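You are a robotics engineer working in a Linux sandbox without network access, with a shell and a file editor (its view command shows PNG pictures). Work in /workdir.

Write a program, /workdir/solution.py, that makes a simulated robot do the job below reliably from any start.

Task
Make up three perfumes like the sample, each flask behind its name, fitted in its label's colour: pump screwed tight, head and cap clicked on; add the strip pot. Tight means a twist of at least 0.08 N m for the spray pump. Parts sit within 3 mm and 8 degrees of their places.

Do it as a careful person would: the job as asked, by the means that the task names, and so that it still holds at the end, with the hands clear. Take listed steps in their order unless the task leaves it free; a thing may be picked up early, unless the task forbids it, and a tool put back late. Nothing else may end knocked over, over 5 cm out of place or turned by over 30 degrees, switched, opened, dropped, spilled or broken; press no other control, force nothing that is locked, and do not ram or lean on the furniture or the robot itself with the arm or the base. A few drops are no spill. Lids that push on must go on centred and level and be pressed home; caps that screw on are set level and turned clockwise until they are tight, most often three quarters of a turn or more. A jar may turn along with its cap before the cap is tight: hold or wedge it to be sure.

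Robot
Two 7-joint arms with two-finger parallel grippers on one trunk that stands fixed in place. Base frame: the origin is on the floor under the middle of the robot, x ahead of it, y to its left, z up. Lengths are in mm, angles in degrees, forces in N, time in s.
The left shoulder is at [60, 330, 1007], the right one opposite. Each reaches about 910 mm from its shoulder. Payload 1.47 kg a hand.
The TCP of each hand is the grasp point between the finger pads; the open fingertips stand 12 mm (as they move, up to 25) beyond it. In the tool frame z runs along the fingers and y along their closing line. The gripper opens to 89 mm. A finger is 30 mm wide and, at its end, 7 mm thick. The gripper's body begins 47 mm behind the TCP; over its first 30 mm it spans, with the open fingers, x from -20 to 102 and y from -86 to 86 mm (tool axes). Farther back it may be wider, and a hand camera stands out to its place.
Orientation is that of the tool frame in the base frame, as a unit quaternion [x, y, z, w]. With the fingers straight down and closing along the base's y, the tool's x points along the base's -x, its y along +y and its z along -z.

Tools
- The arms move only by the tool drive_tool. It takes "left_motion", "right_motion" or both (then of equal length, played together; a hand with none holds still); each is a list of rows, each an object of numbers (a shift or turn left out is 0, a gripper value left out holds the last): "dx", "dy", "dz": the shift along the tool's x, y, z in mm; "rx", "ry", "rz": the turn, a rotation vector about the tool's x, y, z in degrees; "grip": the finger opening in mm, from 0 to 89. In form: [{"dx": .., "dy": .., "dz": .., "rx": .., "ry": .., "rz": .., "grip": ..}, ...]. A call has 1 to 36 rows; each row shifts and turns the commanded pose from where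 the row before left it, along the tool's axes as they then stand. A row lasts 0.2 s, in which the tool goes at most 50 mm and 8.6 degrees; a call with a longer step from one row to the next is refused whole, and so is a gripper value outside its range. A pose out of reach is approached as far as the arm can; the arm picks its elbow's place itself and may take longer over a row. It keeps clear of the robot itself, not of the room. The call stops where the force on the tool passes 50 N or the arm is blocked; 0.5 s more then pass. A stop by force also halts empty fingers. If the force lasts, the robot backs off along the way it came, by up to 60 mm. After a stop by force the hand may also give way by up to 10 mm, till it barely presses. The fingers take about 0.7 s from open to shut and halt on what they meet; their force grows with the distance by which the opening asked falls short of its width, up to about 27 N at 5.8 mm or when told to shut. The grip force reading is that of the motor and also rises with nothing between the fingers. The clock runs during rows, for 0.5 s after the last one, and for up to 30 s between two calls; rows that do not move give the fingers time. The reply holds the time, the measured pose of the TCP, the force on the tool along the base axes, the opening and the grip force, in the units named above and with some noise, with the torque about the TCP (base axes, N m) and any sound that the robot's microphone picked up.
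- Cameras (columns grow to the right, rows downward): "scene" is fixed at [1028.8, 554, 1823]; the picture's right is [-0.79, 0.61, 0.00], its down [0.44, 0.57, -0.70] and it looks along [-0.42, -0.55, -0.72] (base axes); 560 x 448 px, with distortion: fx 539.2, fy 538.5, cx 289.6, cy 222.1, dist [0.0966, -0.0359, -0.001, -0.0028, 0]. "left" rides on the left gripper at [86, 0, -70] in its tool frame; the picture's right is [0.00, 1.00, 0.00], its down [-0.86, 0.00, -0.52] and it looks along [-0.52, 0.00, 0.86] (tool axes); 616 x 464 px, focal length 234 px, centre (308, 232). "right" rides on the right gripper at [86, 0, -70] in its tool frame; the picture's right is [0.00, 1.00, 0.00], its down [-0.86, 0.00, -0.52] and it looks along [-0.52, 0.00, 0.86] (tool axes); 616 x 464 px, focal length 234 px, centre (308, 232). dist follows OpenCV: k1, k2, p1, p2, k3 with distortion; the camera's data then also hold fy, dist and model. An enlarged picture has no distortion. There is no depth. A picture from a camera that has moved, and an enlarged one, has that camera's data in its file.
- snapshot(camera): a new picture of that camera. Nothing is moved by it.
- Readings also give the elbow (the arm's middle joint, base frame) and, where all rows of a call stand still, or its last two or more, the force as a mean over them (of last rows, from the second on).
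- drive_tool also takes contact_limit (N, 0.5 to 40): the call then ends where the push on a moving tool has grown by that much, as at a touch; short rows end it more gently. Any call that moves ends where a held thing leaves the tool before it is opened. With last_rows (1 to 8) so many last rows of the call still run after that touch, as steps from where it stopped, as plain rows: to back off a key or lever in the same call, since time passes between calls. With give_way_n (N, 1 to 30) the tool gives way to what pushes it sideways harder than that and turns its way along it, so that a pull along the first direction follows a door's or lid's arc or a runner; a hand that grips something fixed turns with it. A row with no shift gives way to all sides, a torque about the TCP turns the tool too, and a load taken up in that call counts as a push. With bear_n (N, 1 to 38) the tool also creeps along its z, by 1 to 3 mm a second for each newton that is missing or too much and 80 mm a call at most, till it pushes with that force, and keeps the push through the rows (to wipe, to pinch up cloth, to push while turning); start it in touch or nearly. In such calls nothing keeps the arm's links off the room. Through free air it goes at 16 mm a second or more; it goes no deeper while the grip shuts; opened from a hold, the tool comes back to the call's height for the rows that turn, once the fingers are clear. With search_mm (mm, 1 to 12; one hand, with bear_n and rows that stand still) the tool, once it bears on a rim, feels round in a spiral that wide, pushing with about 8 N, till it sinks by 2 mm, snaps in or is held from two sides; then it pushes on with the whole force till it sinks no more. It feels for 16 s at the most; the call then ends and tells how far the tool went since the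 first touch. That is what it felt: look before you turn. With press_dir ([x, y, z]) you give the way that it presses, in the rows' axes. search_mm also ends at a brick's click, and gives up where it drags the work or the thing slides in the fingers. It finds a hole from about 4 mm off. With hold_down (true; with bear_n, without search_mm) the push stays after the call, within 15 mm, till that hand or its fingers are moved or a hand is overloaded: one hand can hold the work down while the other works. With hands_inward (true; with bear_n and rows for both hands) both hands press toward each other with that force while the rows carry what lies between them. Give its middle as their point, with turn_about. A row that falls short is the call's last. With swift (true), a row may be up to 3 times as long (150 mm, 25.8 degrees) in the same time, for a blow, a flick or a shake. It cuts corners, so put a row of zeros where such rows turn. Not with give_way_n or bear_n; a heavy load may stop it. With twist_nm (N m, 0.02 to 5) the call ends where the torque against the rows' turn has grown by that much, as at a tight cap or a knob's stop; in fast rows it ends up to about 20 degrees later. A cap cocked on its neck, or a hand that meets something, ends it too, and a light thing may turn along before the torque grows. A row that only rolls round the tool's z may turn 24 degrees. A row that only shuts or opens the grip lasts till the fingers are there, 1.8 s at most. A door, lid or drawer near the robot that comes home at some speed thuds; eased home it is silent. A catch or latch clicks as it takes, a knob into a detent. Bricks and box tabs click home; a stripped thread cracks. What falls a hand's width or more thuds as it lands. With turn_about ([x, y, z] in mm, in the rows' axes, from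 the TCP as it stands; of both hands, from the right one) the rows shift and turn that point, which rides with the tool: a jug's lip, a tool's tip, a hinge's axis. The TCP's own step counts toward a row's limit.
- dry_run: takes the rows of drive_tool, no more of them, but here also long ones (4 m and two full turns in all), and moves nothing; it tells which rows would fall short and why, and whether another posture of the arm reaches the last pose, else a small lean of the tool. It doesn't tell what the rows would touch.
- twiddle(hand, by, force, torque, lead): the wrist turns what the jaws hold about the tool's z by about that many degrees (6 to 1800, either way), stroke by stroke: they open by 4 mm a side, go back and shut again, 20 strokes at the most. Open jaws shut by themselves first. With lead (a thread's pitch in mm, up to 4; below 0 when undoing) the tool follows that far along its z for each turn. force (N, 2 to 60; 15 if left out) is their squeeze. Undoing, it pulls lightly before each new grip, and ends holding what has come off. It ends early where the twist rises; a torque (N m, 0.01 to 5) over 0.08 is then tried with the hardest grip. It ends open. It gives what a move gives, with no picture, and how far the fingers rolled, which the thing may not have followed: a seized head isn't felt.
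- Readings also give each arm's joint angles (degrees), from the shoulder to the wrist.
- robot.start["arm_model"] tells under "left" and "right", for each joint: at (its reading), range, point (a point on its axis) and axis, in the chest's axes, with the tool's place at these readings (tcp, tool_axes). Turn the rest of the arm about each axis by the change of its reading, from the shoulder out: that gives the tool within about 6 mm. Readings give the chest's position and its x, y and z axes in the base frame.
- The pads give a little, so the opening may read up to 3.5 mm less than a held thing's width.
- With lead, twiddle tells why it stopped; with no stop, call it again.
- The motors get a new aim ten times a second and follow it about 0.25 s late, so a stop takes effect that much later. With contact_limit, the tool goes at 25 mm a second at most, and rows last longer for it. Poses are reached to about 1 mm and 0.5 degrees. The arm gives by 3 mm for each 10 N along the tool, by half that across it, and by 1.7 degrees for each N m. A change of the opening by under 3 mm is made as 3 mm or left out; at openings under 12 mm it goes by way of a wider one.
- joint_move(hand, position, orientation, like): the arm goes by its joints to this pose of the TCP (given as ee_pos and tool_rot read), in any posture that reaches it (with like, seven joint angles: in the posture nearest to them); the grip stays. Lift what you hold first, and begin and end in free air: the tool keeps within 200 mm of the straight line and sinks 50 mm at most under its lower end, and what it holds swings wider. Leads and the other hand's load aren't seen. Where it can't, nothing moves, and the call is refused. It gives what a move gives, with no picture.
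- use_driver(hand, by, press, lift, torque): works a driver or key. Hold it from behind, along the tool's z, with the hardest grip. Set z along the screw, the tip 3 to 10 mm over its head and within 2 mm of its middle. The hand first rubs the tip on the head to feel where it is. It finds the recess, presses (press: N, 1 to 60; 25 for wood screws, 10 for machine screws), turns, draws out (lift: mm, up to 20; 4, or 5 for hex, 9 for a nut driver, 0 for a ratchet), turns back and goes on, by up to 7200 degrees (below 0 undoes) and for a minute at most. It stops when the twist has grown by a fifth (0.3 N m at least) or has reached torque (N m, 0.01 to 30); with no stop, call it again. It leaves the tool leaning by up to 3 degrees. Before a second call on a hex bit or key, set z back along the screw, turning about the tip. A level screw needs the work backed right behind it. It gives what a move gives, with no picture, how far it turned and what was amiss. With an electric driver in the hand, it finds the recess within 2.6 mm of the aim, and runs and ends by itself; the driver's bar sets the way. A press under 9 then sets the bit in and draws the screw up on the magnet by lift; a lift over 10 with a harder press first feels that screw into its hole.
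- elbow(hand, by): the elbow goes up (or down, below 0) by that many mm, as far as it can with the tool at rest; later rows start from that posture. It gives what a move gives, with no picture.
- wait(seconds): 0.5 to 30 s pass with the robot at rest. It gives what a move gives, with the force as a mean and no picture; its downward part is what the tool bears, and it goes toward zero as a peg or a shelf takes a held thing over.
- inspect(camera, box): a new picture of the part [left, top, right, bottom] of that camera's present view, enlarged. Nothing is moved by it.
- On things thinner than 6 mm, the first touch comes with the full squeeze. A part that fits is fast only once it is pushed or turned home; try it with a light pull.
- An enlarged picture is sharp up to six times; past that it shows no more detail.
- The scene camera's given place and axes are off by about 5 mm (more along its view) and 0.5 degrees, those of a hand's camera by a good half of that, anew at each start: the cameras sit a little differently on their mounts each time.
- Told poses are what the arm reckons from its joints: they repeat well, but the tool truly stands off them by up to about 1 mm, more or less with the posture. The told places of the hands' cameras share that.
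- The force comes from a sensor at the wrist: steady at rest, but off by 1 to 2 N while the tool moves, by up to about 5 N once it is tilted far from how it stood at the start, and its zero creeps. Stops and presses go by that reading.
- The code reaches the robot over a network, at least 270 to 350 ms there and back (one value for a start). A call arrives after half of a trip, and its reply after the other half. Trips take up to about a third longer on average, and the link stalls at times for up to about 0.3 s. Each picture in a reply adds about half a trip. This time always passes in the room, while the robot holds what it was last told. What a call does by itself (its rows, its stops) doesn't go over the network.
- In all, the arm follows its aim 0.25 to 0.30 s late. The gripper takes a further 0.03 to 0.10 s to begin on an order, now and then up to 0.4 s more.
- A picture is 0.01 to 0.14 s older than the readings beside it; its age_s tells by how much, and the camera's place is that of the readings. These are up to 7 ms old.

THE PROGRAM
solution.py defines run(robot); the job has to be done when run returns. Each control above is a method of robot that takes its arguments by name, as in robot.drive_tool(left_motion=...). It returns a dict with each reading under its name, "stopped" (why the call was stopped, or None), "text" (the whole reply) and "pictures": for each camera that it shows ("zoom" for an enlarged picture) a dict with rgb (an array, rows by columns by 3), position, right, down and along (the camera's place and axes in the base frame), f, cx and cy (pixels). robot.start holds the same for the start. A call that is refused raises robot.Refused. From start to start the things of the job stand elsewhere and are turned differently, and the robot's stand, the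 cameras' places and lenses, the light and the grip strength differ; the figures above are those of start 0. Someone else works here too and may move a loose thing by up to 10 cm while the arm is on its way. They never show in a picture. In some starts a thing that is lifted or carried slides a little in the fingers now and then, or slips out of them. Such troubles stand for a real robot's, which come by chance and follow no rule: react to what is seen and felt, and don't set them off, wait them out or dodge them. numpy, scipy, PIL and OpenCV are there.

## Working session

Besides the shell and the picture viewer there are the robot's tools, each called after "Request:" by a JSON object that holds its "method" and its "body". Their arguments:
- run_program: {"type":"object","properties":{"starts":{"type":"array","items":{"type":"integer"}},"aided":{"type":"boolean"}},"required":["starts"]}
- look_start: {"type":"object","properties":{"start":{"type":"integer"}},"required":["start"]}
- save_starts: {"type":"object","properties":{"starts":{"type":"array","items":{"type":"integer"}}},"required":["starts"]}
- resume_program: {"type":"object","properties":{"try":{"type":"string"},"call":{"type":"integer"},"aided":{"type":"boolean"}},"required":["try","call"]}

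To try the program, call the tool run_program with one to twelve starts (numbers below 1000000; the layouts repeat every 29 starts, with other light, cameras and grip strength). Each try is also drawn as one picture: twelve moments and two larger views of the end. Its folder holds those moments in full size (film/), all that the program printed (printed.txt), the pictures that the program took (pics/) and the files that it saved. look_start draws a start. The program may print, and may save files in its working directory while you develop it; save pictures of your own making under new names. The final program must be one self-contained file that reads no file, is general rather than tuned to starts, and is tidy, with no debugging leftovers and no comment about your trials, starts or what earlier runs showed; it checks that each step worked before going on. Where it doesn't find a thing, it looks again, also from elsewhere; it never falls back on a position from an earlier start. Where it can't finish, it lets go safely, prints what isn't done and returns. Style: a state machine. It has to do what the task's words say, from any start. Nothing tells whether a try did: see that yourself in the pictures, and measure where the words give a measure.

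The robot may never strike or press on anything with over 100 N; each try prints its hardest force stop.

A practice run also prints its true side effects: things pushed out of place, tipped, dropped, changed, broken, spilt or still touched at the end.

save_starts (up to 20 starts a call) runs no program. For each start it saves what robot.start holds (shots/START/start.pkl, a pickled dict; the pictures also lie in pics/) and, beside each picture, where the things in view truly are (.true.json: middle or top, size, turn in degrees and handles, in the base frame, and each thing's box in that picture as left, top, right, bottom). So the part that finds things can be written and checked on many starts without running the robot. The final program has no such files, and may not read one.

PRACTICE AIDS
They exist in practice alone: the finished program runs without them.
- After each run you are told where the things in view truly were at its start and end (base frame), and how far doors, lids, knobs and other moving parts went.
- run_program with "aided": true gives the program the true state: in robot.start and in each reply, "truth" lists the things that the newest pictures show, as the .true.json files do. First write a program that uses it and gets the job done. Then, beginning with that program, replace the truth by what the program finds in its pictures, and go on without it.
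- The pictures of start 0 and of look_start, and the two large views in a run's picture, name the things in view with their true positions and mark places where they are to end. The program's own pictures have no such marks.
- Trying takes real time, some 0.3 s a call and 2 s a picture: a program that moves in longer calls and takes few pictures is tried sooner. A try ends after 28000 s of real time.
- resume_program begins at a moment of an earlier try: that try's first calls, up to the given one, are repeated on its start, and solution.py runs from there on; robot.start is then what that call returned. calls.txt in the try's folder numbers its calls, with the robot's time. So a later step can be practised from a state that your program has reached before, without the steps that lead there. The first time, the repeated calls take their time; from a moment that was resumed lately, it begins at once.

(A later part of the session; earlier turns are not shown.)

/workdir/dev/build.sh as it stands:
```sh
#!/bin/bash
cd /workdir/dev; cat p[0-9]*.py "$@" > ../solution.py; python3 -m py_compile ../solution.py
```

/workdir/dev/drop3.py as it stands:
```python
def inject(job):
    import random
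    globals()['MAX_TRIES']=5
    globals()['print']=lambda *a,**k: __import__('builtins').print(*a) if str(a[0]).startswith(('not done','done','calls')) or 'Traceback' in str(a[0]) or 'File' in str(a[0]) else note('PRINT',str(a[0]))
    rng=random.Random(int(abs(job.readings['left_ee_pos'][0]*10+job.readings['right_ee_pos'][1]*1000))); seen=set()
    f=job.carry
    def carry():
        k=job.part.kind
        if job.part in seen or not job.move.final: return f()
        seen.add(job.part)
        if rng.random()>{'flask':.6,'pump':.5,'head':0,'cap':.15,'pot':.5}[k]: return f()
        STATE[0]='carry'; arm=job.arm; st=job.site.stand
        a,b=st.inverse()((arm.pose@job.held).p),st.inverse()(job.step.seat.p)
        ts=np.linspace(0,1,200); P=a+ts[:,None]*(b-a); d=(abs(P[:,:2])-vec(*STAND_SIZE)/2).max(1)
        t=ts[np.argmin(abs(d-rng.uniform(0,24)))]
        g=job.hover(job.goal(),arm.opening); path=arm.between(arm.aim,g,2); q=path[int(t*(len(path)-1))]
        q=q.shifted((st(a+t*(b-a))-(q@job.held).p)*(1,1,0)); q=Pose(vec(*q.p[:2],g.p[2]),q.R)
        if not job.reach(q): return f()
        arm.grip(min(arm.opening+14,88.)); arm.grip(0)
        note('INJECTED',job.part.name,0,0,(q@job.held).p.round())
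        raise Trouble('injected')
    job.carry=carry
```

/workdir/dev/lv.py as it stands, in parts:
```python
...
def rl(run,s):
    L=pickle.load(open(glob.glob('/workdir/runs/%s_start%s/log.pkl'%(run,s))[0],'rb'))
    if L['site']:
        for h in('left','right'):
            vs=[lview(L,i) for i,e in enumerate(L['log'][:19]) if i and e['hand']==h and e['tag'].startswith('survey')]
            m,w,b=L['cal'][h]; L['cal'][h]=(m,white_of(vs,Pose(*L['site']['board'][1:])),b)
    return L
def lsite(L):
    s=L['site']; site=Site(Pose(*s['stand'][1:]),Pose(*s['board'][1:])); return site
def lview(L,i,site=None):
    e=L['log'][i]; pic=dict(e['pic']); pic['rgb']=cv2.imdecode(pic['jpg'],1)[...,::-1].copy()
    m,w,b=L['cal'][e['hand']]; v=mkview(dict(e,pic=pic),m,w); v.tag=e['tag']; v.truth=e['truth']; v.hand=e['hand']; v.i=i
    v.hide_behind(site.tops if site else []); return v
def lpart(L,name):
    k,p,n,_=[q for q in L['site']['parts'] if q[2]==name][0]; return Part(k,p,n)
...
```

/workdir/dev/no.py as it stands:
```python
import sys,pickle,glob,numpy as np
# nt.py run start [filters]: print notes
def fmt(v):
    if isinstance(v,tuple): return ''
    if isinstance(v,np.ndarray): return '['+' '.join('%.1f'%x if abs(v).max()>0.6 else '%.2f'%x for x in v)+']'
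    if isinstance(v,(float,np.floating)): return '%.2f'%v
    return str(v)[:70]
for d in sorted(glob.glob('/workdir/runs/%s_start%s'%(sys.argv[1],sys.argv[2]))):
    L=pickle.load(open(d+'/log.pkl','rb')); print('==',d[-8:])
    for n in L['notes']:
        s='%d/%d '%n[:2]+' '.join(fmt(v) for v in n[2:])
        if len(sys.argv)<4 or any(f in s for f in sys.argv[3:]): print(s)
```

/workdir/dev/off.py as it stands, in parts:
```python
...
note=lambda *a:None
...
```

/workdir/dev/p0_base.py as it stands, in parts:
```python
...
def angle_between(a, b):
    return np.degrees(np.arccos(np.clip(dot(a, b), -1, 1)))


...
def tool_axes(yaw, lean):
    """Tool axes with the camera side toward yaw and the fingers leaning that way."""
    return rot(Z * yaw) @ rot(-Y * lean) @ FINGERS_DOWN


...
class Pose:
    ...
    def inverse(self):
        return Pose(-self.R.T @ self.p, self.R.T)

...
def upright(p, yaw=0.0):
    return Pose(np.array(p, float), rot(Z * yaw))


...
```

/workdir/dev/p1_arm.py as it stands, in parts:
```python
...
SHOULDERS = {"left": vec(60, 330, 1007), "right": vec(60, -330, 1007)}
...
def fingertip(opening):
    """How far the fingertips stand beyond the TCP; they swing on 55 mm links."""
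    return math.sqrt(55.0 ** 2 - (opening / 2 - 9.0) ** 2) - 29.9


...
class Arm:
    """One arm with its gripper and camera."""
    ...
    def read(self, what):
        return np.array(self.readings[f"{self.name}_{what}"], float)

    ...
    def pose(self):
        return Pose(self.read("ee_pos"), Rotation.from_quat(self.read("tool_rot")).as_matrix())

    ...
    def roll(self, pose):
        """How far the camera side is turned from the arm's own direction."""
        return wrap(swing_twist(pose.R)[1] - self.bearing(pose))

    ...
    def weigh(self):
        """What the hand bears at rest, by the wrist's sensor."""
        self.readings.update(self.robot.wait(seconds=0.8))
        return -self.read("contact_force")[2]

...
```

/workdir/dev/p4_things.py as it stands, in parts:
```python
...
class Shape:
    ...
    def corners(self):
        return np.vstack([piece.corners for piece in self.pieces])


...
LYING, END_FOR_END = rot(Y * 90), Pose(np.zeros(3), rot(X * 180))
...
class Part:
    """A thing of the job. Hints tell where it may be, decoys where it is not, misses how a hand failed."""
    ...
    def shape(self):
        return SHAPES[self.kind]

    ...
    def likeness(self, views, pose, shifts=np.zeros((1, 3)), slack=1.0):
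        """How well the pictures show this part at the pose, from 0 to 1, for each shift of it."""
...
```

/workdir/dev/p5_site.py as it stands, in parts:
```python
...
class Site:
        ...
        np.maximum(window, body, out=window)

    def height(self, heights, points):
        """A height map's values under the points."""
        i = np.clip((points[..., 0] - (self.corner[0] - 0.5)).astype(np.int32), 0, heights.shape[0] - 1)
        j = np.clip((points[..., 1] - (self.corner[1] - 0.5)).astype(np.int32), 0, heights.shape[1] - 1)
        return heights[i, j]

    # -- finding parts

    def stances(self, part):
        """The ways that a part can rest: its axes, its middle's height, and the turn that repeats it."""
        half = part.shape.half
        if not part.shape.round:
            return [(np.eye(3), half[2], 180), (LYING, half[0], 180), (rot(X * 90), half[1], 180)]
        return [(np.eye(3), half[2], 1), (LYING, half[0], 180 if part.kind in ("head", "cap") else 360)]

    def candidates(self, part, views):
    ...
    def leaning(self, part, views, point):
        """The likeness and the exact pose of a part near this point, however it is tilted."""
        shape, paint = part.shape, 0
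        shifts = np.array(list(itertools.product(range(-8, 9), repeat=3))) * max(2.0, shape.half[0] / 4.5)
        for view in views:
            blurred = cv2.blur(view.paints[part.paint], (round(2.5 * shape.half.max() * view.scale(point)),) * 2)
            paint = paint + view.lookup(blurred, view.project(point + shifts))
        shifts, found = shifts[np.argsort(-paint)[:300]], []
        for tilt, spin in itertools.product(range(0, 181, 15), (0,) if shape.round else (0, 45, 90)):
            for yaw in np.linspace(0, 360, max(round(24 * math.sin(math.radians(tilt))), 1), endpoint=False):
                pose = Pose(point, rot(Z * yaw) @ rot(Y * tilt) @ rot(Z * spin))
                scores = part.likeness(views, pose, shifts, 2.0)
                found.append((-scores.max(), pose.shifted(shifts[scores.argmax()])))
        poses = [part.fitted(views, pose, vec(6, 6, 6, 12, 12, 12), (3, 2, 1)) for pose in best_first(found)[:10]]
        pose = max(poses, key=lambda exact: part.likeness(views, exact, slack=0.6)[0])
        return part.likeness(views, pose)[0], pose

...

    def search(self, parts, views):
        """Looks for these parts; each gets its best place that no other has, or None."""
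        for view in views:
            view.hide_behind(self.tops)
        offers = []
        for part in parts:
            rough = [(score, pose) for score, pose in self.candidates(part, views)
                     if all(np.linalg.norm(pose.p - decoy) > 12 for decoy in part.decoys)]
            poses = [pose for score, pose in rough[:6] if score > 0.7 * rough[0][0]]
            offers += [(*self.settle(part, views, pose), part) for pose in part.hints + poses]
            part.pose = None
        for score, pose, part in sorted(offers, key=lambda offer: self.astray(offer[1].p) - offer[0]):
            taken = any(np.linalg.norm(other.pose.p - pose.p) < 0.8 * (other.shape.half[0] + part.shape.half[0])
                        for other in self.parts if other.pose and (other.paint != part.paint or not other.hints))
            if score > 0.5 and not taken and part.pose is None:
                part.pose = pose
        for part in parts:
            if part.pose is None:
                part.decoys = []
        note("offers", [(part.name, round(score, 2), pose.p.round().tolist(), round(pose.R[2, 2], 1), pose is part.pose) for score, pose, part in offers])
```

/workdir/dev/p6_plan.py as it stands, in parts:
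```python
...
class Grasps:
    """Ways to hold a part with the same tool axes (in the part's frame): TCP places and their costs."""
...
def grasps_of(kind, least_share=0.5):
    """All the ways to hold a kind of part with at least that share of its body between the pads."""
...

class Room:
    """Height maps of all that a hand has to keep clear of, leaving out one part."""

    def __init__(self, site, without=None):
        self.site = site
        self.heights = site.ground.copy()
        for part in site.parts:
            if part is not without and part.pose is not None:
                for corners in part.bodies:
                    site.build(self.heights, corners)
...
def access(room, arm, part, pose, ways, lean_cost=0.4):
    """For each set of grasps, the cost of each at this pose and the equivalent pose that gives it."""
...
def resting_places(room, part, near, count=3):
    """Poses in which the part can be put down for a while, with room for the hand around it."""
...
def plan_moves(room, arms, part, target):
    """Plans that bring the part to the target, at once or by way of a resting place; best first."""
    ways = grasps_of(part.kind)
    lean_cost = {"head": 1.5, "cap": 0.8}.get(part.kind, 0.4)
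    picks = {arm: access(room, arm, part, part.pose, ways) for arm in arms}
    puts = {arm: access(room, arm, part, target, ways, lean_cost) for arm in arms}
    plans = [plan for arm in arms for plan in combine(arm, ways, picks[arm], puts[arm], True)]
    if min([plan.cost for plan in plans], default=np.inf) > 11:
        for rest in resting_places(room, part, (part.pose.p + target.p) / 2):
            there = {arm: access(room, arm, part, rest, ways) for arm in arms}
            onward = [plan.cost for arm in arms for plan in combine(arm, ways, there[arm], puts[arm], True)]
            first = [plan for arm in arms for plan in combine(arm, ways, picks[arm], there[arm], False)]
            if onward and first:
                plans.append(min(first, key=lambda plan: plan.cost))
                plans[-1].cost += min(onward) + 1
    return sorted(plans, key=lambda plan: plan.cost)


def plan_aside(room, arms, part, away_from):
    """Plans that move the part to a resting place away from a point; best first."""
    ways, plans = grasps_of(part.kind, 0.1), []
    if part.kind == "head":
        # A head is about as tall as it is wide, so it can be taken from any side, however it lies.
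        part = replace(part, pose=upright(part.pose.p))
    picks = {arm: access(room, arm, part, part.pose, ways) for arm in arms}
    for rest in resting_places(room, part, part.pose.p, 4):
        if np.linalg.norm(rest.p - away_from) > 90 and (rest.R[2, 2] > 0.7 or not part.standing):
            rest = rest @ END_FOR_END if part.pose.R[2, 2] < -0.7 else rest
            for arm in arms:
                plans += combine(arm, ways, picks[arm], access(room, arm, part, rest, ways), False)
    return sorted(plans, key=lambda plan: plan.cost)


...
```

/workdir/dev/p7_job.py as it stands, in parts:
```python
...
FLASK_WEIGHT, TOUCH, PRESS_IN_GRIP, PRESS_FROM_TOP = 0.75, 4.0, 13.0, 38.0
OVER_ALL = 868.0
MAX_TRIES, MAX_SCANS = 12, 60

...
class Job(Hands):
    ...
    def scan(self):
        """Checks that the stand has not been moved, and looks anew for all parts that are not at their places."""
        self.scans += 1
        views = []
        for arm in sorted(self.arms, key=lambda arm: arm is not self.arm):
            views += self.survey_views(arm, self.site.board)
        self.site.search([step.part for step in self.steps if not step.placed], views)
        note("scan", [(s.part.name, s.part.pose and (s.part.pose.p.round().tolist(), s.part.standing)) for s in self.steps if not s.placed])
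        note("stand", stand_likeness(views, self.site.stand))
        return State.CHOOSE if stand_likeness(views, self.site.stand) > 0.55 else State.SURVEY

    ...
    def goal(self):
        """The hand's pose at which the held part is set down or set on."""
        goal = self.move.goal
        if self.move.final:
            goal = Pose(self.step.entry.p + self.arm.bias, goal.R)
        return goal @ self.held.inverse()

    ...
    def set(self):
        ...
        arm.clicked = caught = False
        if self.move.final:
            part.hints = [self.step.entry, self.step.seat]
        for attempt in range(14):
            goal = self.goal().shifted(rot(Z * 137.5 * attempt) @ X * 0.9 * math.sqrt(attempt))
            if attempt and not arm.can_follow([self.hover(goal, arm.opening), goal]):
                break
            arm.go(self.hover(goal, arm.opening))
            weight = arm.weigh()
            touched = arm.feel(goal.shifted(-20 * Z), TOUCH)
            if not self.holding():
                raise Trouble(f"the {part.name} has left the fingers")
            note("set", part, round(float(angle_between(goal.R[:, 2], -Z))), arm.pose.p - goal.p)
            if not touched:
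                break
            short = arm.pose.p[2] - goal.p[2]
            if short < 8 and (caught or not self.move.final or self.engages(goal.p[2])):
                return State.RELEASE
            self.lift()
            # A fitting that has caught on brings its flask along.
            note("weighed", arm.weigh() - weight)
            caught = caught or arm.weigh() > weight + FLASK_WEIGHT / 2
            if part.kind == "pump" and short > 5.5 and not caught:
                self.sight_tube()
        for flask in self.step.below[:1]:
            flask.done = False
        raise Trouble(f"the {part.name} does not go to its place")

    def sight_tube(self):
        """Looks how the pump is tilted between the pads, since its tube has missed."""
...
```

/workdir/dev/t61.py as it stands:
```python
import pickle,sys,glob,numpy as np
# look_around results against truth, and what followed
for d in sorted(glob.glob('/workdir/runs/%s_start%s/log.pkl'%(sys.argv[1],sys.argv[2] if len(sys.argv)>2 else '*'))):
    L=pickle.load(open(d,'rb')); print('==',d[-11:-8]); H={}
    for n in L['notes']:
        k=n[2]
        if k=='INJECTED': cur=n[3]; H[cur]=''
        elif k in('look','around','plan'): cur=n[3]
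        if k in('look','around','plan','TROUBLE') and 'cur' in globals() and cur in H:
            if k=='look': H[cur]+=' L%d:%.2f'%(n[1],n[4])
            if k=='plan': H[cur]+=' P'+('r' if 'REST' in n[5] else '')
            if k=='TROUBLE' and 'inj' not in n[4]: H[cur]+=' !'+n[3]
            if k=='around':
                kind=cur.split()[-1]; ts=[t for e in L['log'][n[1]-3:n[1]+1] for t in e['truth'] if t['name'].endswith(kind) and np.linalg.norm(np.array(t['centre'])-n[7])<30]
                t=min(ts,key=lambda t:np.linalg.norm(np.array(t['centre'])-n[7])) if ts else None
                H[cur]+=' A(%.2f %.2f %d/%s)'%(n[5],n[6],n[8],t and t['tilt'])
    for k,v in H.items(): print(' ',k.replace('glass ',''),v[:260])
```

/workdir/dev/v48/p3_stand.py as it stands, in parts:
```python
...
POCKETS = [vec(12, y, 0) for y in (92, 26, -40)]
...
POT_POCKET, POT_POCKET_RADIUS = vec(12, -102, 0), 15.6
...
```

```bash
cd /workdir/dev; python3 - <<'E'
s=open('p5_site.py').read()
s=s.replace('''                scores = part.likeness(views, pose, shifts, 2.0)
''','''                scores = part.likeness(views, pose, shifts, 2.0) * ~self.buried(pose(ends)[:, None] + shifts).any(0)
''')
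s=s.replace('''        shifts, found = shifts[np.argsort(-paint)[:300]], []
''','''        shifts, found = shifts[np.argsort(-paint)[:300]], []
        ends = np.outer((shape.corners[:, 2].min(), shape.corners[:, 2].max()), Z)
''')
s=s.replace('''    # -- finding parts
''','''    def buried(self, points):
        """Which of the points lie well inside the ground, and not in a pocket."""
        local = self.stand.inverse()(points)[..., None, :2]
        in_pocket = np.linalg.norm(local - np.array(POCKETS + [POT_POCKET])[:, :2], axis=-1).min(-1) < 22
        return points[..., 2] < self.height(self.ground, points) - 8 - 14 * in_pocket

    # -- finding parts
''')
s=s.replace('''            if score > 0.5 and not taken and part.pose is None:
''','''            if score > (0.36 if part.misses else 0.5) and not taken and part.pose is None:
''')
open('p5_site.py','w').write(s)
s=open('p6_plan.py').read()
s=s.replace('''class Room:
''','''def tube_grasps():
    """Ways to hold a pump by its tube."""
    turns = [tool_axes(0, lean) for lean in range(-170, 181, 10) if abs(lean) > 45]
    return [Grasps(R, 3.0, np.outer((-26, -34, -42), Z) - (fingertip(3.0) - 5) * R[:, 2], np.full(3, 14.0))
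            for R in turns]


class Room:
''')
s=s.replace('''    ways, plans = grasps_of(part.kind, 0.1), []
''','''    ways, plans = grasps_of(part.kind, 0.1) + (tube_grasps() if part.kind == "pump" else []), []
''')
open('p6_plan.py','w').write(s)
s=open('p7_job.py').read()
s=s.replace('''            weight = arm.weigh()
''','''            weight = arm.weigh() if part.kind == "pump" else None
''')
s=s.replace('''            # A fitting that has caught on brings its flask along.
            note("weighed", arm.weigh() - weight)
            caught = caught or arm.weigh() > weight + FLASK_WEIGHT / 2
            if part.kind == "pump" and short > 5.5 and not caught:
                self.sight_tube()
''','''            if part.kind == "pump" and not caught:
                # A pump that has caught its thread brings the flask along.
                note("weighed", arm.weigh() - weight)
                caught = short < 8 and arm.weigh() - weight > 0.65 * FLASK_WEIGHT
                if short > 5.5 and not caught:
                    self.sight_tube()
''')
open('p7_job.py','w').write(s)
s=open('p1_arm.py').read()
s=s.replace("wait(seconds=0.8)","wait(seconds=2.5)")
open('p1_arm.py','w').write(s)
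E
cat > t62.py <<'E'
from lv import *
for run,s,name,idx in (('043',203,'red pump',(111,112,113,114)),('043',209,'red pump',(93,94,95,96)),('043',206,'gold pump',(118,119,120,121))):
    L=rl(run,s); site=lsite(L); part=lpart(L,name); vs=[lview(L,i,site) for i in idx]
    site.parts=[Part(k,p,n,Pose(*q[1:]) if q else None) for k,p,n,q in L['site']['parts'] if n!=name and k in('flask','sample')]+[part]
    p=[n for n in L['notes'] if n[2]=='look' and n[1]==idx[0]][0][-1][1]
    t=time.time(); sc,pose=site.leaning(part,vs,p); part.pose=pose
    print(s,round(sc,2),pose.p,pose(-Z*16.5).round(1),angle_between(pose.R[:,2],Z).round(),round(time.time()-t))
    class R: start={'arm_model':{h:{'axis':[[0,0,1]]*7,'tool_axes':np.eye(3)} for h in('left','right')}}
    arms=[Arm(R,h,L['log'][idx[0]]['read']) for h in SHOULDERS]; room=Room(site,part)
    f=lambda v,h:'%d/%d'%(angle_between(h.R[:,2],-Z),v.arm.roll(h))
    for plans in (plan_moves(room,arms,part,site.stand@upright(POCKETS[2]+Z*51.3)),plan_aside(room,arms,part,pose.p)):
        print('  ',['%s%.1f %s>%s w%d'%(v.arm.name[0],v.cost,f(v,v.start@v.grasp),f(v,v.goal@v.grasp),v.width) for v in plans[:5]])
E
python3 t62.py
```

```text
203 0.77 [ 657.56 -256.64  788.44] [ 662.6 -270.9  795.1] 114.0 3
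   []
   ['r14.3 23/-83>0/-65 w3', 'r14.3 23/-83>0/-36 w3', 'r14.3 23/-83>0/-7 w3', 'r14.3 23/-83>0/21 w3', 'r14.3 23/-83>0/50 w3']
209 0.96 [596.08 114.24 780.77] [589.1 124.9 791.2] 129.0 3
   ['l12.8 19/-30>19/54 w21', 'l12.8 19/-30>19/65 w21', 'l12.8 19/-30>19/-70 w21', 'l12.9 19/-30>19/86 w21', 'l13.0 19/-30>19/-47 w21']
   ['l4.6 19/-30>19/64 w21', 'l4.6 19/-30>19/-68 w21', 'l4.6 19/-30>19/54 w21', 'l4.6 19/-30>19/-45 w21', 'l4.6 19/-30>19/65 w21']
206 0.64 [811.54  -2.77 771.12] [823.    9.1 770.8] 89.0 4
   []
   ['r19.2 49/26>49/-57 w21', 'r20.4 49/26>49/105 w21', 'r20.4 49/26>49/-105 w21', 'r20.4 49/26>49/91 w21', 'r20.5 49/26>49/118 w21']
```

```bash
cd /workdir/dev; python3 - <<'E'
s=open('p5_site.py').read()
s=s.replace('''    def search(self, parts, views):
        """Looks for these parts; each gets its best place that no other has, or None."""
''','''    def search(self, parts, views, wanted=()):
        """Gives each part its best place that no other has, or None. For wanted ones a faint likeness will do."""
''')
s=s.replace("(0.36 if part.misses else 0.5)","(0.36 if part in wanted else 0.5)")
open('p5_site.py','w').write(s)
s=open('p6_plan.py').read()
s=s.replace('''    picks = {arm: access(room, arm, part, part.pose, ways) for arm in arms}
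    for rest in resting_places(room, part, part.pose.p, 4):
        if np.linalg.norm(rest.p - away_from) > 90 and (rest.R[2, 2] > 0.7 or not part.standing):
            rest = rest @ END_FOR_END if part.pose.R[2, 2] < -0.7 else rest
''','''    picks = {arm: access(room, arm, part, part.pose, ways) for arm in arms}
    on_end = part.standing and part.kind != "pump"
    for rest in resting_places(room, part, part.pose.p, 4):
        if np.linalg.norm(rest.p - away_from) > 90 and (rest.R[2, 2] > 0.7 or not on_end):
            rest = rest @ END_FOR_END if on_end and part.pose.R[2, 2] < 0 else rest
''')
open('p6_plan.py','w').write(s)
s=open('p7_job.py').read()
s=s.replace('''        self.site.search([step.part for step in self.steps if not step.placed], views)
''','''        wanted = [step.part for step in self.steps if step.tries or step is self.step]
        self.site.search([step.part for step in self.steps if not step.placed], views, wanted)
''')
s=s.replace("MAX_TRIES, MAX_SCANS = 12, 60","MAX_TRIES, MAX_SCANS = 14, 70")
open('p7_job.py','w').write(s)
E
sed -i "s/\['MAX_TRIES'\]=5/['MAX_TRIES']=9/" drop3.py; python3 no.py 043 205 "blue glass" TROUBLE | grep -v -e offers -e scan | sed -n '12,26p' | cut -c1-150;  python3 no.py 043 205 "blue glass" TROUBLE | grep -v -e offers -e scan | sed -n '36,50p' | cut -c1-150; python3 lv.py 4 0.55 043:205:66,67,84,85
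```

```text
190/49 there blue glass flask 0.93 [-0.39 0.13 -0.03] 1.00 
192/50 there blue glass flask 0.89 [-0.17 -0.02 0.05] 0.89 
193/50 grip blue glass flask 26.10 26.00
198/50 set blue glass flask 30 [0.41 -0.42 0.27]
254/62 look blue glass flask 0.83 [0.05 -0.58 0.00] 
263/65 around blue glass flask 4 0.84 0.88 [650.0 73.2 787.0] 90.56  
263/65 ends blue glass flask 0.02 0.51
266/65 plan blue glass flask 0 l3.7 30/100>59/-74 w26
267/66 there blue glass flask 0.95 [0.30 -0.04 0.14] 1.00 
269/67 there blue glass flask 0.58 [0.0 -7.3 0.0] 0.75 
269/67 TROUBLE PICK the blue glass flask is not where it was seen
269/67 PRINT pick: the blue glass flask is not where it was seen
324/80 look blue glass flask 0.84 [0.34 -0.18 0.01] 
333/83 around blue glass flask 4 0.83 0.90 [649.9 73.4 787.3] 90.20  
333/83 ends blue glass flask 0.01 0.52
380/85 set blue glass flask 50 [-0.9 -0.3 15.7]
387/85 set blue glass flask 50 [1.3 0.5 13.1]
394/85 set blue glass flask 50 [0.9 0.1 15.6]
401/85 set blue glass flask 50 [-1.5 -0.6 15.5]
408/85 set blue glass flask 50 [1.7 1.8 14.1]
416/85 set blue glass flask 50 [-0.3 -0.2 15.7]
423/85 set blue glass flask 50 [-0.1 0.3 15.5]
430/85 set blue glass flask 50 [2.4 0.7 15.6]
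437/85 set blue glass flask 50 [-1.9 -0.8 15.8]
440/85 TROUBLE SET the blue glass flask does not go to its place
440/85 PRINT set: the blue glass flask does not go to its place
478/94 look blue glass flask 0.85 [0.27 -0.03 0.00] 
487/97 around blue glass flask 4 0.78 0.86 [657.9 84.6 787.5] 90.05  
487/97 ends blue glass flask 0.01 0.62
490/97 plan blue glass flask 0 l7.6 40/-111>50/-72 w26
```

View /workdir/v/m.png

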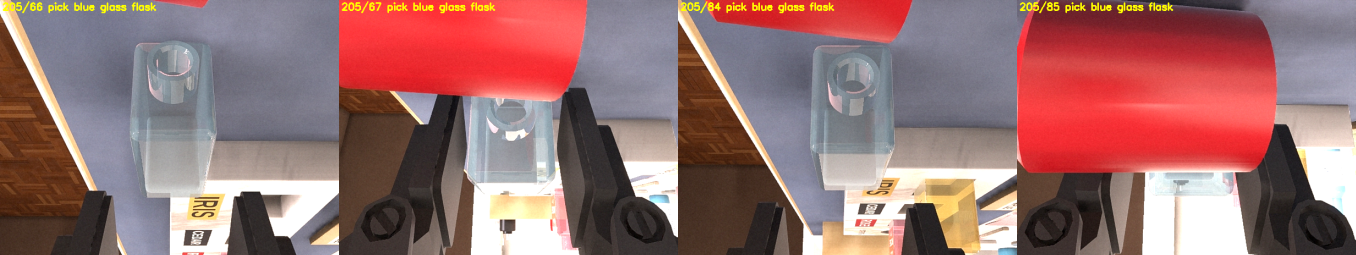

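```bash
cd /workdir/dev; ./build.sh dbg.py drop3.py; mkdir -p v49; cp p[0-9]*.py v49/
```

```text
(no output)
```

Request:
{"method": "run_program", "body": {"starts": [203,205,206,209,265,267,268,270], "aided": true}}

```text
start 203: the program ran to its end; ended at 1914 s after 951 calls; force stops 0; side effects: none; picture: runs/044_start203/film.png
truly, at the start (base frame, mm): iris flask middle [667.0, 51.0, 799.0], turned 59.0 degrees; cedar flask middle [736.0, 40.0, 799.0], turned -110.0 degrees; rose flask middle [590.0, 56.0, 799.0], turned 17.0 degrees; strip pot middle [675.0, -462.0, 809.0], turned -55.0 degrees; spray pump middle [733.0, -340.0, 805.0], turned -90.0 degrees; spray head middle [587.0, -405.0, 774.0], turned -90.0 degrees; flask cap middle [736.0, 118.0, 786.0], turned -90.0 degrees; spray pump middle [597.0, -340.0, 805.0], turned -90.0 degrees; spray head middle [640.0, -389.0, 774.0], turned -63.0 degrees; flask cap middle [666.0, 118.0, 786.0], turned -90.0 degrees; spray pump middle [665.0, -340.0, 805.0], turned -90.0 degrees; spray head middle [701.0, -387.0, 774.0], turned 16.0 degrees; flask cap middle [596.0, 118.0, 786.0], turned -90.0 degrees
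truly, at the end (base frame, mm): iris flask middle [656.0, -59.0, 807.0], turned 90.0 degrees; cedar flask middle [655.0, -124.0, 807.0], turned -90.0 degrees; rose flask middle [655.0, -190.0, 807.0], turned -90.0 degrees; strip pot middle [654.0, -253.0, 817.0], turned -63.0 degrees; spray pump middle [656.0, -59.0, 819.0], turned -65.0 degrees; flask cap middle [656.0, -59.0, 847.0], turned -125.0 degrees; flask cap middle [655.0, -124.0, 847.0], turned -29.0 degrees; spray pump middle [613.0, -286.0, 788.0], turned 179.0 degrees; spray head middle [701.0, -387.0, 774.0], turned 16.0 degrees; flask cap middle [596.0, 118.0, 786.0], turned -90.0 degrees
truly, parts that move: palette lid turns from 0 (shut) to 115 (open) degrees: -0 at the start, -0 to -0 on the way, -0 at the end; right bench drawer slides from 0 (shut) to 280 (open) mm: 0 at the start, 0 to 0 on the way, 0 at the end; left bench drawer slides from 0 (shut) to 280 (open) mm: 0 at the start, 0 to 0 on the way, 0 at the end; face brush head turns from 0 (shut) to 360 (open) degrees: 0 at the start, 0 to 0 on the way, 0 at the end
not done: red pump, red head, red cap
calls 951 t 1913.4 cpu 395

start 205: the program ran to its end; ended at 2079 s after 1111 calls; force stops 0; side effects: none; picture: runs/044_start205/film.png
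truly, at the start (base frame, mm): iris flask middle [716.0, 90.0, 799.0], turned -75.0 degrees; cedar flask middle [799.0, 93.0, 799.0], turned -9.0 degrees; rose flask middle [646.0, 90.0, 799.0], turned -82.0 degrees; strip pot middle [633.0, -393.0, 809.0], turned 82.0 degrees; spray pump middle [783.0, -290.0, 805.0], turned -90.0 degrees; spray head middle [637.0, -355.0, 774.0], turned -90.0 degrees; flask cap middle [786.0, 168.0, 786.0], turned -90.0 degrees; spray pump middle [647.0, -290.0, 805.0], turned -90.0 degrees; spray head middle [687.0, -355.0, 774.0], turned -90.0 degrees; flask cap middle [734.0, 170.0, 782.0], turned -144.0 degrees; spray pump middle [715.0, -290.0, 805.0], turned -90.0 degrees; spray head middle [737.0, -355.0, 774.0], turned -90.0 degrees; flask cap middle [641.0, 151.0, 782.0], turned 174.0 degrees
truly, at the end (base frame, mm): iris flask middle [706.0, -8.0, 807.0], turned -90.0 degrees; cedar flask middle [705.0, -74.0, 807.0], turned 89.0 degrees; rose flask middle [705.0, -141.0, 807.0], turned 90.0 degrees; strip pot middle [704.0, -202.0, 817.0], turned -76.0 degrees; spray pump middle [706.0, -8.0, 819.0], turned -121.0 degrees; spray head middle [706.0, -8.0, 852.0], turned -131.0 degrees; flask cap middle [706.0, -8.0, 847.0], turned -165.0 degrees; spray pump middle [705.0, -74.0, 819.0], turned -139.0 degrees; flask cap middle [705.0, -74.0, 847.0], turned -153.0 degrees; spray pump middle [705.0, -141.0, 819.0], turned 58.0 degrees; flask cap middle [705.0, -141.0, 847.0], turned -102.0 degrees
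truly, parts that move: palette lid turns from 0 (shut) to 115 (open) degrees: -0 at the start, -0 to -0 on the way, -0 at the end; right bench drawer slides from 0 (shut) to 280 (open) mm: 0 at the start, 0 to 0 on the way, 0 at the end; left bench drawer slides from 0 (shut) to 280 (open) mm: 0 at the start, 0 to 0 on the way, 0 at the end; face brush head turns from 0 (shut) to 360 (open) degrees: 0 at the start, 0 to 0 on the way, 0 at the end
done: three perfumes and the strip pot are on the stand
calls 1111 t 2079.1 cpu 257

start 206: the program ran to its end; ended at 1797 s after 964 calls; force stops 0; side effects: none; picture: runs/044_start206/film.png
truly, at the start (base frame, mm): iris flask middle [666.0, 190.0, 799.0], turned -75.0 degrees; cedar flask middle [720.0, 209.0, 799.0], turned 30.0 degrees; rose flask middle [596.0, 190.0, 799.0], turned -82.0 degrees; strip pot middle [674.0, -367.0, 801.0], turned 82.0 degrees; spray pump middle [733.0, -190.0, 805.0], turned -90.0 degrees; spray head middle [580.0, -240.0, 774.0], turned 156.0 degrees; flask cap middle [736.0, 268.0, 786.0], turned -90.0 degrees; spray pump middle [597.0, -190.0, 805.0], turned -90.0 degrees; spray head middle [640.0, -240.0, 774.0], turned -26.0 degrees; flask cap middle [662.0, 287.0, 782.0], turned 9.0 degrees; spray pump middle [665.0, -190.0, 805.0], turned -90.0 degrees; spray head middle [687.0, -255.0, 774.0], turned -90.0 degrees; flask cap middle [582.0, 279.0, 782.0], turned -157.0 degrees
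truly, at the end (base frame, mm): iris flask middle [655.0, 92.0, 807.0], turned -89.0 degrees; cedar flask middle [655.0, 25.0, 807.0], turned -90.0 degrees; rose flask middle [655.0, -41.0, 807.0], turned -90.0 degrees; strip pot middle [655.0, -102.0, 817.0], turned -83.0 degrees; spray pump middle [655.0, 92.0, 819.0], turned 93.0 degrees; spray head middle [655.0, 92.0, 852.0], turned -98.0 degrees; flask cap middle [655.0, 92.0, 847.0], turned -105.0 degrees; spray pump middle [655.0, 25.0, 819.0], turned -70.0 degrees; flask cap middle [655.0, 25.0, 847.0], turned 78.0 degrees; spray pump middle [655.0, -41.0, 819.0], turned -168.0 degrees; flask cap middle [655.0, -41.0, 847.0], turned 163.0 degrees
truly, parts that move: palette lid turns from 0 (shut) to 115 (open) degrees: -0 at the start, -0 to -0 on the way, -0 at the end; left bench drawer slides from 0 (shut) to 280 (open) mm: 0 at the start, 0 to 0 on the way, 0 at the end; right bench drawer slides from 0 (shut) to 280 (open) mm: 0 at the start, 0 to 0 on the way, 0 at the end; face brush head turns from 0 (shut) to 360 (open) degrees: 0 at the start, 0 to 0 on the way, 0 at the end
done: three perfumes and the strip pot are on the stand
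calls 964 t 1796.5 cpu 230

start 209: the program ran to its end; ended at 1494 s after 823 calls; force stops 0; side effects: none; picture: runs/044_start209/film.png
truly, at the start (base frame, mm): iris flask middle [616.0, 140.0, 799.0], turned -75.0 degrees; cedar flask middle [686.0, 140.0, 799.0], turned -110.0 degrees; rose flask middle [546.0, 140.0, 799.0], turned -82.0 degrees; strip pot middle [516.0, -346.0, 809.0], turned 78.0 degrees; spray pump middle [683.0, -240.0, 805.0], turned -90.0 degrees; spray head middle [537.0, -305.0, 774.0], turned -90.0 degrees; flask cap middle [686.0, 218.0, 786.0], turned -90.0 degrees; spray pump middle [535.0, -267.0, 779.0], turned 84.0 degrees; spray head middle [587.0, -305.0, 774.0], turned -90.0 degrees; flask cap middle [616.0, 218.0, 786.0], turned -90.0 degrees; spray pump middle [631.0, -265.0, 779.0], turned 140.0 degrees; spray head middle [637.0, -305.0, 774.0], turned -90.0 degrees; flask cap middle [546.0, 218.0, 786.0], turned -90.0 degrees; wiping sponge middle [800.0, -640.0, 775.0]; glass cleaner trigger middle [895.0, -650.0, 925.0], turned to -0.0 degrees (shut 0.0, open 22.0); colour swatch tile middle [805.0, -520.0, 764.0], turned -90.0 degrees
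truly, at the end (base frame, mm): iris flask middle [605.0, 42.0, 807.0], turned -90.0 degrees; cedar flask middle [605.0, -24.0, 807.0], turned -90.0 degrees; rose flask middle [605.0, -91.0, 807.0], turned -90.0 degrees; strip pot middle [605.0, -153.0, 817.0], turned 66.0 degrees; spray pump middle [605.0, 42.0, 819.0], turned 120.0 degrees; spray head middle [605.0, 42.0, 852.0], turned -43.0 degrees; flask cap middle [605.0, 42.0, 847.0], turned -104.0 degrees; spray head middle [605.0, -24.0, 852.0], turned -148.0 degrees; flask cap middle [605.0, -24.0, 847.0], turned -50.0 degrees; flask cap middle [605.0, -91.0, 847.0], turned -94.0 degrees
truly, parts that move: glass cleaner trigger turns from 0 (shut) to 22 (open) degrees: -0 at the start, -0 to -0 on the way, -0 at the end; palette lid turns from 0 (shut) to 115 (open) degrees: -0 at the start, -0 to -0 on the way, -0 at the end; left bench drawer slides from 0 (shut) to 280 (open) mm: 0 at the start, 0 to 0 on the way, 0 at the end; right bench drawer slides from 0 (shut) to 280 (open) mm: 0 at the start, 0 to 0 on the way, 0 at the end; face brush head turns from 0 (shut) to 360 (open) degrees: 0 at the start, 0 to 0 on the way, 0 at the end
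done: three perfumes and the strip pot are on the stand
calls 823 t 1493.7 cpu 213

start 265: the program ran to its end; ended at 1519 s after 809 calls; force stops 0; side effects: none; picture: runs/044_start265/film.png
truly, at the start (base frame, mm): iris flask middle [616.0, 140.0, 799.0], turned -75.0 degrees; cedar flask middle [670.0, 139.0, 799.0], turned 11.0 degrees; rose flask middle [563.0, 155.0, 799.0], turned 173.0 degrees; strip pot middle [708.0, -367.0, 809.0], turned 46.0 degrees; spray pump middle [683.0, -240.0, 805.0], turned -90.0 degrees; spray head middle [540.0, -317.0, 774.0], turned -15.0 degrees; flask cap middle [686.0, 218.0, 786.0], turned -90.0 degrees; spray pump middle [547.0, -240.0, 805.0], turned -90.0 degrees; spray head middle [587.0, -305.0, 774.0], turned -90.0 degrees; flask cap middle [630.0, 223.0, 782.0], turned 46.0 degrees; spray pump middle [629.0, -271.0, 779.0], turned 133.0 degrees; spray head middle [637.0, -305.0, 774.0], turned -90.0 degrees; flask cap middle [546.0, 218.0, 786.0], turned -90.0 degrees; perfume stand middle [592.0, -50.0, 779.0], turned -90.0 degrees; craft board middle [615.0, -50.0, 787.0], turned -90.0 degrees; sample spray middle [702.0, -18.0, 818.0], turned -90.0 degrees
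truly, at the end (base frame, mm): iris flask middle [606.0, 42.0, 807.0], turned -90.0 degrees; cedar flask middle [605.0, -24.0, 807.0], turned -90.0 degrees; rose flask middle [605.0, -90.0, 807.0], turned -89.0 degrees; strip pot middle [605.0, -152.0, 817.0], turned -37.0 degrees; spray pump middle [606.0, 42.0, 819.0], turned -161.0 degrees; spray head middle [606.0, 42.0, 853.0], turned 47.0 degrees; flask cap middle [606.0, 42.0, 847.0], turned 50.0 degrees; spray pump middle [605.0, -24.0, 819.0], turned 137.0 degrees; flask cap middle [605.0, -24.0, 847.0], turned -101.0 degrees; spray pump middle [605.0, -90.0, 819.0], turned -163.0 degrees; flask cap middle [605.0, -90.0, 847.0], turned -90.0 degrees
truly, parts that move: palette lid turns from 0 (shut) to 115 (open) degrees: -0 at the start, -0 to -0 on the way, -0 at the end; left bench drawer slides from 0 (shut) to 280 (open) mm: 0 at the start, 0 to 0 on the way, 0 at the end; right bench drawer slides from 0 (shut) to 280 (open) mm: 0 at the start, 0 to 0 on the way, 0 at the end; face brush head turns from 0 (shut) to 360 (open) degrees: 0 at the start, 0 to 0 on the way, 0 at the end
done: three perfumes and the strip pot are on the stand
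calls 809 t 1518.6 cpu 167

start 267: the program ran to its end; ended at 1963 s after 1030 calls; force stops 0; side effects: none; picture: runs/044_start267/film.png
truly, at the start (base frame, mm): iris flask middle [616.0, 140.0, 799.0], turned -75.0 degrees; cedar flask middle [686.0, 140.0, 799.0], turned -110.0 degrees; rose flask middle [546.0, 140.0, 799.0], turned -82.0 degrees; strip pot middle [516.0, -346.0, 809.0], turned 78.0 degrees; spray pump middle [683.0, -240.0, 805.0], turned -90.0 degrees; spray head middle [537.0, -305.0, 774.0], turned -90.0 degrees; flask cap middle [686.0, 218.0, 786.0], turned -90.0 degrees; spray pump middle [535.0, -267.0, 779.0], turned 84.0 degrees; spray head middle [587.0, -305.0, 774.0], turned -90.0 degrees; flask cap middle [616.0, 218.0, 786.0], turned -90.0 degrees; spray pump middle [631.0, -265.0, 779.0], turned 140.0 degrees; spray head middle [637.0, -305.0, 774.0], turned -90.0 degrees; flask cap middle [546.0, 218.0, 786.0], turned -90.0 degrees; perfume stand middle [592.0, -50.0, 779.0], turned -90.0 degrees; craft board middle [615.0, -50.0, 787.0], turned -90.0 degrees; sample spray middle [702.0, -18.0, 818.0], turned -90.0 degrees
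truly, at the end (base frame, mm): iris flask middle [604.0, 42.0, 807.0], turned 90.0 degrees; cedar flask middle [605.0, -25.0, 807.0], turned -90.0 degrees; rose flask middle [605.0, -91.0, 807.0], turned -90.0 degrees; strip pot middle [604.0, -152.0, 817.0], turned 65.0 degrees; spray pump middle [604.0, 42.0, 819.0], turned -122.0 degrees; spray head middle [604.0, 42.0, 852.0], turned -111.0 degrees; flask cap middle [604.0, 42.0, 847.0], turned 165.0 degrees; spray pump middle [605.0, -25.0, 819.0], turned 15.0 degrees; flask cap middle [605.0, -25.0, 847.0], turned -104.0 degrees; flask cap middle [605.0, -91.0, 847.0], turned -88.0 degrees
truly, parts that move: palette lid turns from 0 (shut) to 115 (open) degrees: -0 at the start, -0 to -0 on the way, -0 at the end; left bench drawer slides from 0 (shut) to 280 (open) mm: 0 at the start, 0 to 0 on the way, 0 at the end; right bench drawer slides from 0 (shut) to 280 (open) mm: 0 at the start, 0 to 0 on the way, 0 at the end; face brush head turns from 0 (shut) to 360 (open) degrees: 0 at the start, 0 to 0 on the way, 0 at the end
done: three perfumes and the strip pot are on the stand
calls 1030 t 1963.2 cpu 312

start 268: the program ran to its end; ended at 1770 s after 997 calls; force stops 0; side effects: pf pump black on the floor; picture: runs/044_start268/film.png
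truly, at the start (base frame, mm): iris flask middle [666.0, 140.0, 799.0], turned -75.0 degrees; cedar flask middle [736.0, 140.0, 799.0], turned -110.0 degrees; rose flask middle [596.0, 140.0, 799.0], turned -82.0 degrees; strip pot middle [776.0, -410.0, 801.0], turned 166.0 degrees; spray pump middle [733.0, -240.0, 805.0], turned -90.0 degrees; spray head middle [601.0, -288.0, 774.0], turned 63.0 degrees; flask cap middle [736.0, 218.0, 786.0], turned -90.0 degrees; spray pump middle [597.0, -240.0, 805.0], turned -90.0 degrees; spray head middle [637.0, -305.0, 774.0], turned -90.0 degrees; flask cap middle [657.0, 233.0, 782.0], turned -97.0 degrees; spray pump middle [665.0, -240.0, 805.0], turned -90.0 degrees; spray head middle [687.0, -305.0, 774.0], turned -90.0 degrees; flask cap middle [596.0, 218.0, 786.0], turned -90.0 degrees; nail polish cap middle [810.0, 361.0, 799.0], turned -88.0 degrees; perfume stand middle [642.0, -50.0, 779.0], turned -90.0 degrees; nail polish cap middle [812.0, 407.0, 799.0], turned -102.0 degrees
truly, at the end (base frame, mm): iris flask middle [656.0, 42.0, 807.0], turned -90.0 degrees; cedar flask middle [656.0, -24.0, 807.0], turned -90.0 degrees; rose flask middle [655.0, -91.0, 807.0], turned -90.0 degrees; strip pot middle [654.0, -152.0, 817.0], turned -128.0 degrees; spray pump middle [656.0, 42.0, 819.0], turned 49.0 degrees; flask cap middle [656.0, 42.0, 847.0], turned 166.0 degrees; spray pump middle [320.0, 209.0, 10.0], turned -6.0 degrees; flask cap middle [655.0, 233.0, 783.0], turned 179.0 degrees; flask cap middle [655.0, -91.0, 847.0], turned -180.0 degrees
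truly, parts that move: palette lid turns from 0 (shut) to 115 (open) degrees: -0 at the start, -0 to -0 on the way, -0 at the end; right bench drawer slides from 0 (shut) to 280 (open) mm: 0 at the start, 0 to 0 on the way, 0 at the end; face brush head turns from 0 (shut) to 360 (open) degrees: 0 at the start, 0 to 0 on the way, 0 at the end; left bench drawer slides from 0 (shut) to 280 (open) mm: 0 at the start, 0 to 0 on the way, 0 at the end
not done: black pump, black head, black cap
calls 997 t 1770.3 cpu 313

start 270: the program ran to its end; ended at 1643 s after 884 calls; force stops 0; side effects: pf pump black on the floor; picture: runs/044_start270/film.png
truly, at the start (base frame, mm): iris flask middle [634.0, 90.0, 799.0], turned 90.0 degrees; cedar flask middle [686.0, 90.0, 799.0], turned -110.0 degrees; rose flask middle [539.0, 105.0, 799.0], turned -110.0 degrees; strip pot middle [547.0, -418.0, 809.0], turned 27.0 degrees; spray pump middle [683.0, -290.0, 805.0], turned -90.0 degrees; spray head middle [551.0, -364.0, 774.0], turned -36.0 degrees; flask cap middle [676.0, 183.0, 782.0], turned -131.0 degrees; spray pump middle [547.0, -290.0, 805.0], turned -90.0 degrees; spray head middle [587.0, -355.0, 774.0], turned -90.0 degrees; flask cap middle [616.0, 168.0, 786.0], turned -90.0 degrees; spray pump middle [615.0, -290.0, 805.0], turned -90.0 degrees; spray head middle [637.0, -355.0, 774.0], turned -90.0 degrees; flask cap middle [546.0, 168.0, 786.0], turned -90.0 degrees; wiping sponge middle [800.0, -690.0, 775.0]
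truly, at the end (base frame, mm): iris flask middle [605.0, -8.0, 807.0], turned 90.0 degrees; cedar flask middle [605.0, -75.0, 807.0], turned -90.0 degrees; rose flask middle [605.0, -140.0, 807.0], turned -90.0 degrees; strip pot middle [604.0, -203.0, 817.0], turned -126.0 degrees; spray pump middle [605.0, -8.0, 819.0], turned -132.0 degrees; spray head middle [605.0, -8.0, 853.0], turned -70.0 degrees; flask cap middle [605.0, -8.0, 847.0], turned 102.0 degrees; spray pump middle [437.0, -202.0, 10.0], turned -71.0 degrees; spray head middle [587.0, -355.0, 774.0], turned -90.0 degrees; flask cap middle [616.0, 168.0, 786.0], turned -90.0 degrees; spray pump middle [605.0, -140.0, 819.0], turned -90.0 degrees; flask cap middle [605.0, -140.0, 847.0], turned -172.0 degrees
truly, parts that move: palette lid turns from 0 (shut) to 115 (open) degrees: -0 at the start, -0 to -0 on the way, -0 at the end; right bench drawer slides from 0 (shut) to 280 (open) mm: 0 at the start, 0 to 0 on the way, 0 at the end; face brush head turns from 0 (shut) to 360 (open) degrees: 0 at the start, 0 to 0 on the way, 0 at the end; left bench drawer slides from 0 (shut) to 280 (open) mm: 0 at the start, 0 to 0 on the way, 0 at the end
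not done: black pump, black head, black cap
calls 884 t 1642.6 cpu 290
```

```bash
cd /workdir/dev; python3 t61.py 044 | grep -v -E "L[0-9]+:(0.9[3-9]|1.00) P$" | cut -c1-220; python3 no.py 044 '*' weighed nudged | grep -v == | awk '{printf "%s%s ",substr($2,1,1),$NF}'; python3 no.py 044 '*' TROUBLE | grep -v injected | cut -c1-120
```

```text
== 203
  pink flask  L30:0.90 A(0.89 0.90 89/90) Pr L66:0.87 A(0.88 0.95 90/90) P !PICK L79:0.88 A(0.89 0.96 90/90) P
  black pump  L100:0.81 A(0.70 0.72 89/90) Pr L121:0.81 A(0.84 0.86 88/88) P
  red pump  L117:0.78 A(0.55 0.74 121/118) L127:0.79 A(0.72 0.74 117/118) L131:0.79 A(0.73 0.75 117/118) L135:0.79 A(0.73 0.73 121/118) L139:0.79 A(0.73 0.74 116/118) L143:0.79 A(0.73 0.74 117/118) L147:0.79 A(0.75 0.76 
  strip pot  L184:0.81 A(0.81 0.81 0/0) P
== 205
  pink flask  L30:0.81 A(0.84 0.91 90/90) P
  black pump  L87:0.59 A(0.63 0.89 88/89) Pr L96:0.65 A(0.61 0.61 88/89) P
  strip pot  L140:0.31 A(0.25 0.19 62/None) L152:0.53 A(0.26 0.59 136/34) Pr !PICK L165:0.60 A(0.26 0.54 26/34) L177:0.30 A(0.25 0.22 56/None) L189:0.48 A(0.24 0.66 56/56) P
== 206
  gold pump  L81:0.98 Pr L84:0.71 A(0.63 0.63 87/89) P
== 209
  gold pump  L64:0.45 A(0.43 0.66 88/89) Pr L73:0.71 A(0.64 0.65 88/89) P
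  black cap  L125:0.75 A(0.76 0.77 89/90) P
== 265
  black pump  L59:0.73 A(0.61 0.59 87/89) P
  gold cap  L99:0.89 A(0.91 0.91 88/90) P
  strip pot  L122:0.58 A(0.33 0.83 146/33) Pr L128:0.70 A(0.60 0.93 90/90) P
== 267
  blue flask  L41:0.86 A(0.84 0.84 89/90) Pr L62:0.86 A(0.80 0.80 90/90) P !SET L80:0.88 A(0.83 0.90 89/90) P
  gold pump  L104:0.99 Pr L107:0.71 A(0.63 0.63 90/90) P
  black pump  L130:0.92 A(0.82 0.84 89/90) Pr L136:0.93 A(0.83 0.84 88/89) P
== 268
  gold pump  L90:0.64 A(0.69 0.85 88/89) Pr L96:0.72 A(0.65 0.65 88/89) P
  black pump  L64:0.18 L113:0.22 L122:0.26 A(0.15 0.46 93/None) L134:0.00 L143:0.19 L152:0.16 L169:0.00
  strip pot  L203:0.89 A(0.83 0.83 0/0) P
== 270
  black pump  L84:0.16 L96:0.00 L105:0.37 A(0.15 0.31 163/None) L117:0.27 A(0.20 0.47 93/None) L137:0.15 L146:0.36 A(0.18 0.48 86/None) L150:0.12 L159:0.63 A(0.15 0.31 163/None)
n0.66 n0.04 n-0.18 n1.64 n2.41 n2.41 n0.12 n-0.08 == start203
273/70 TROUBLE PICK the pink glass flask is not where it was seen
== start205
945/156 TROUBLE PICK the hand met something beside the strip pot
== start206
896/155 TROUBLE CARRY there is no way for the strip pot
== start209
223/55 TROUBLE CARRY the right hand fell short of its goal
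== start265
== start267
331/67 TROUBLE SET the blue glass flask does not go to its place
== start268
== start270
125/32 TROUBLE CARRY the left hand was stopped: stopped in row 6 (left hand): the held thin
```

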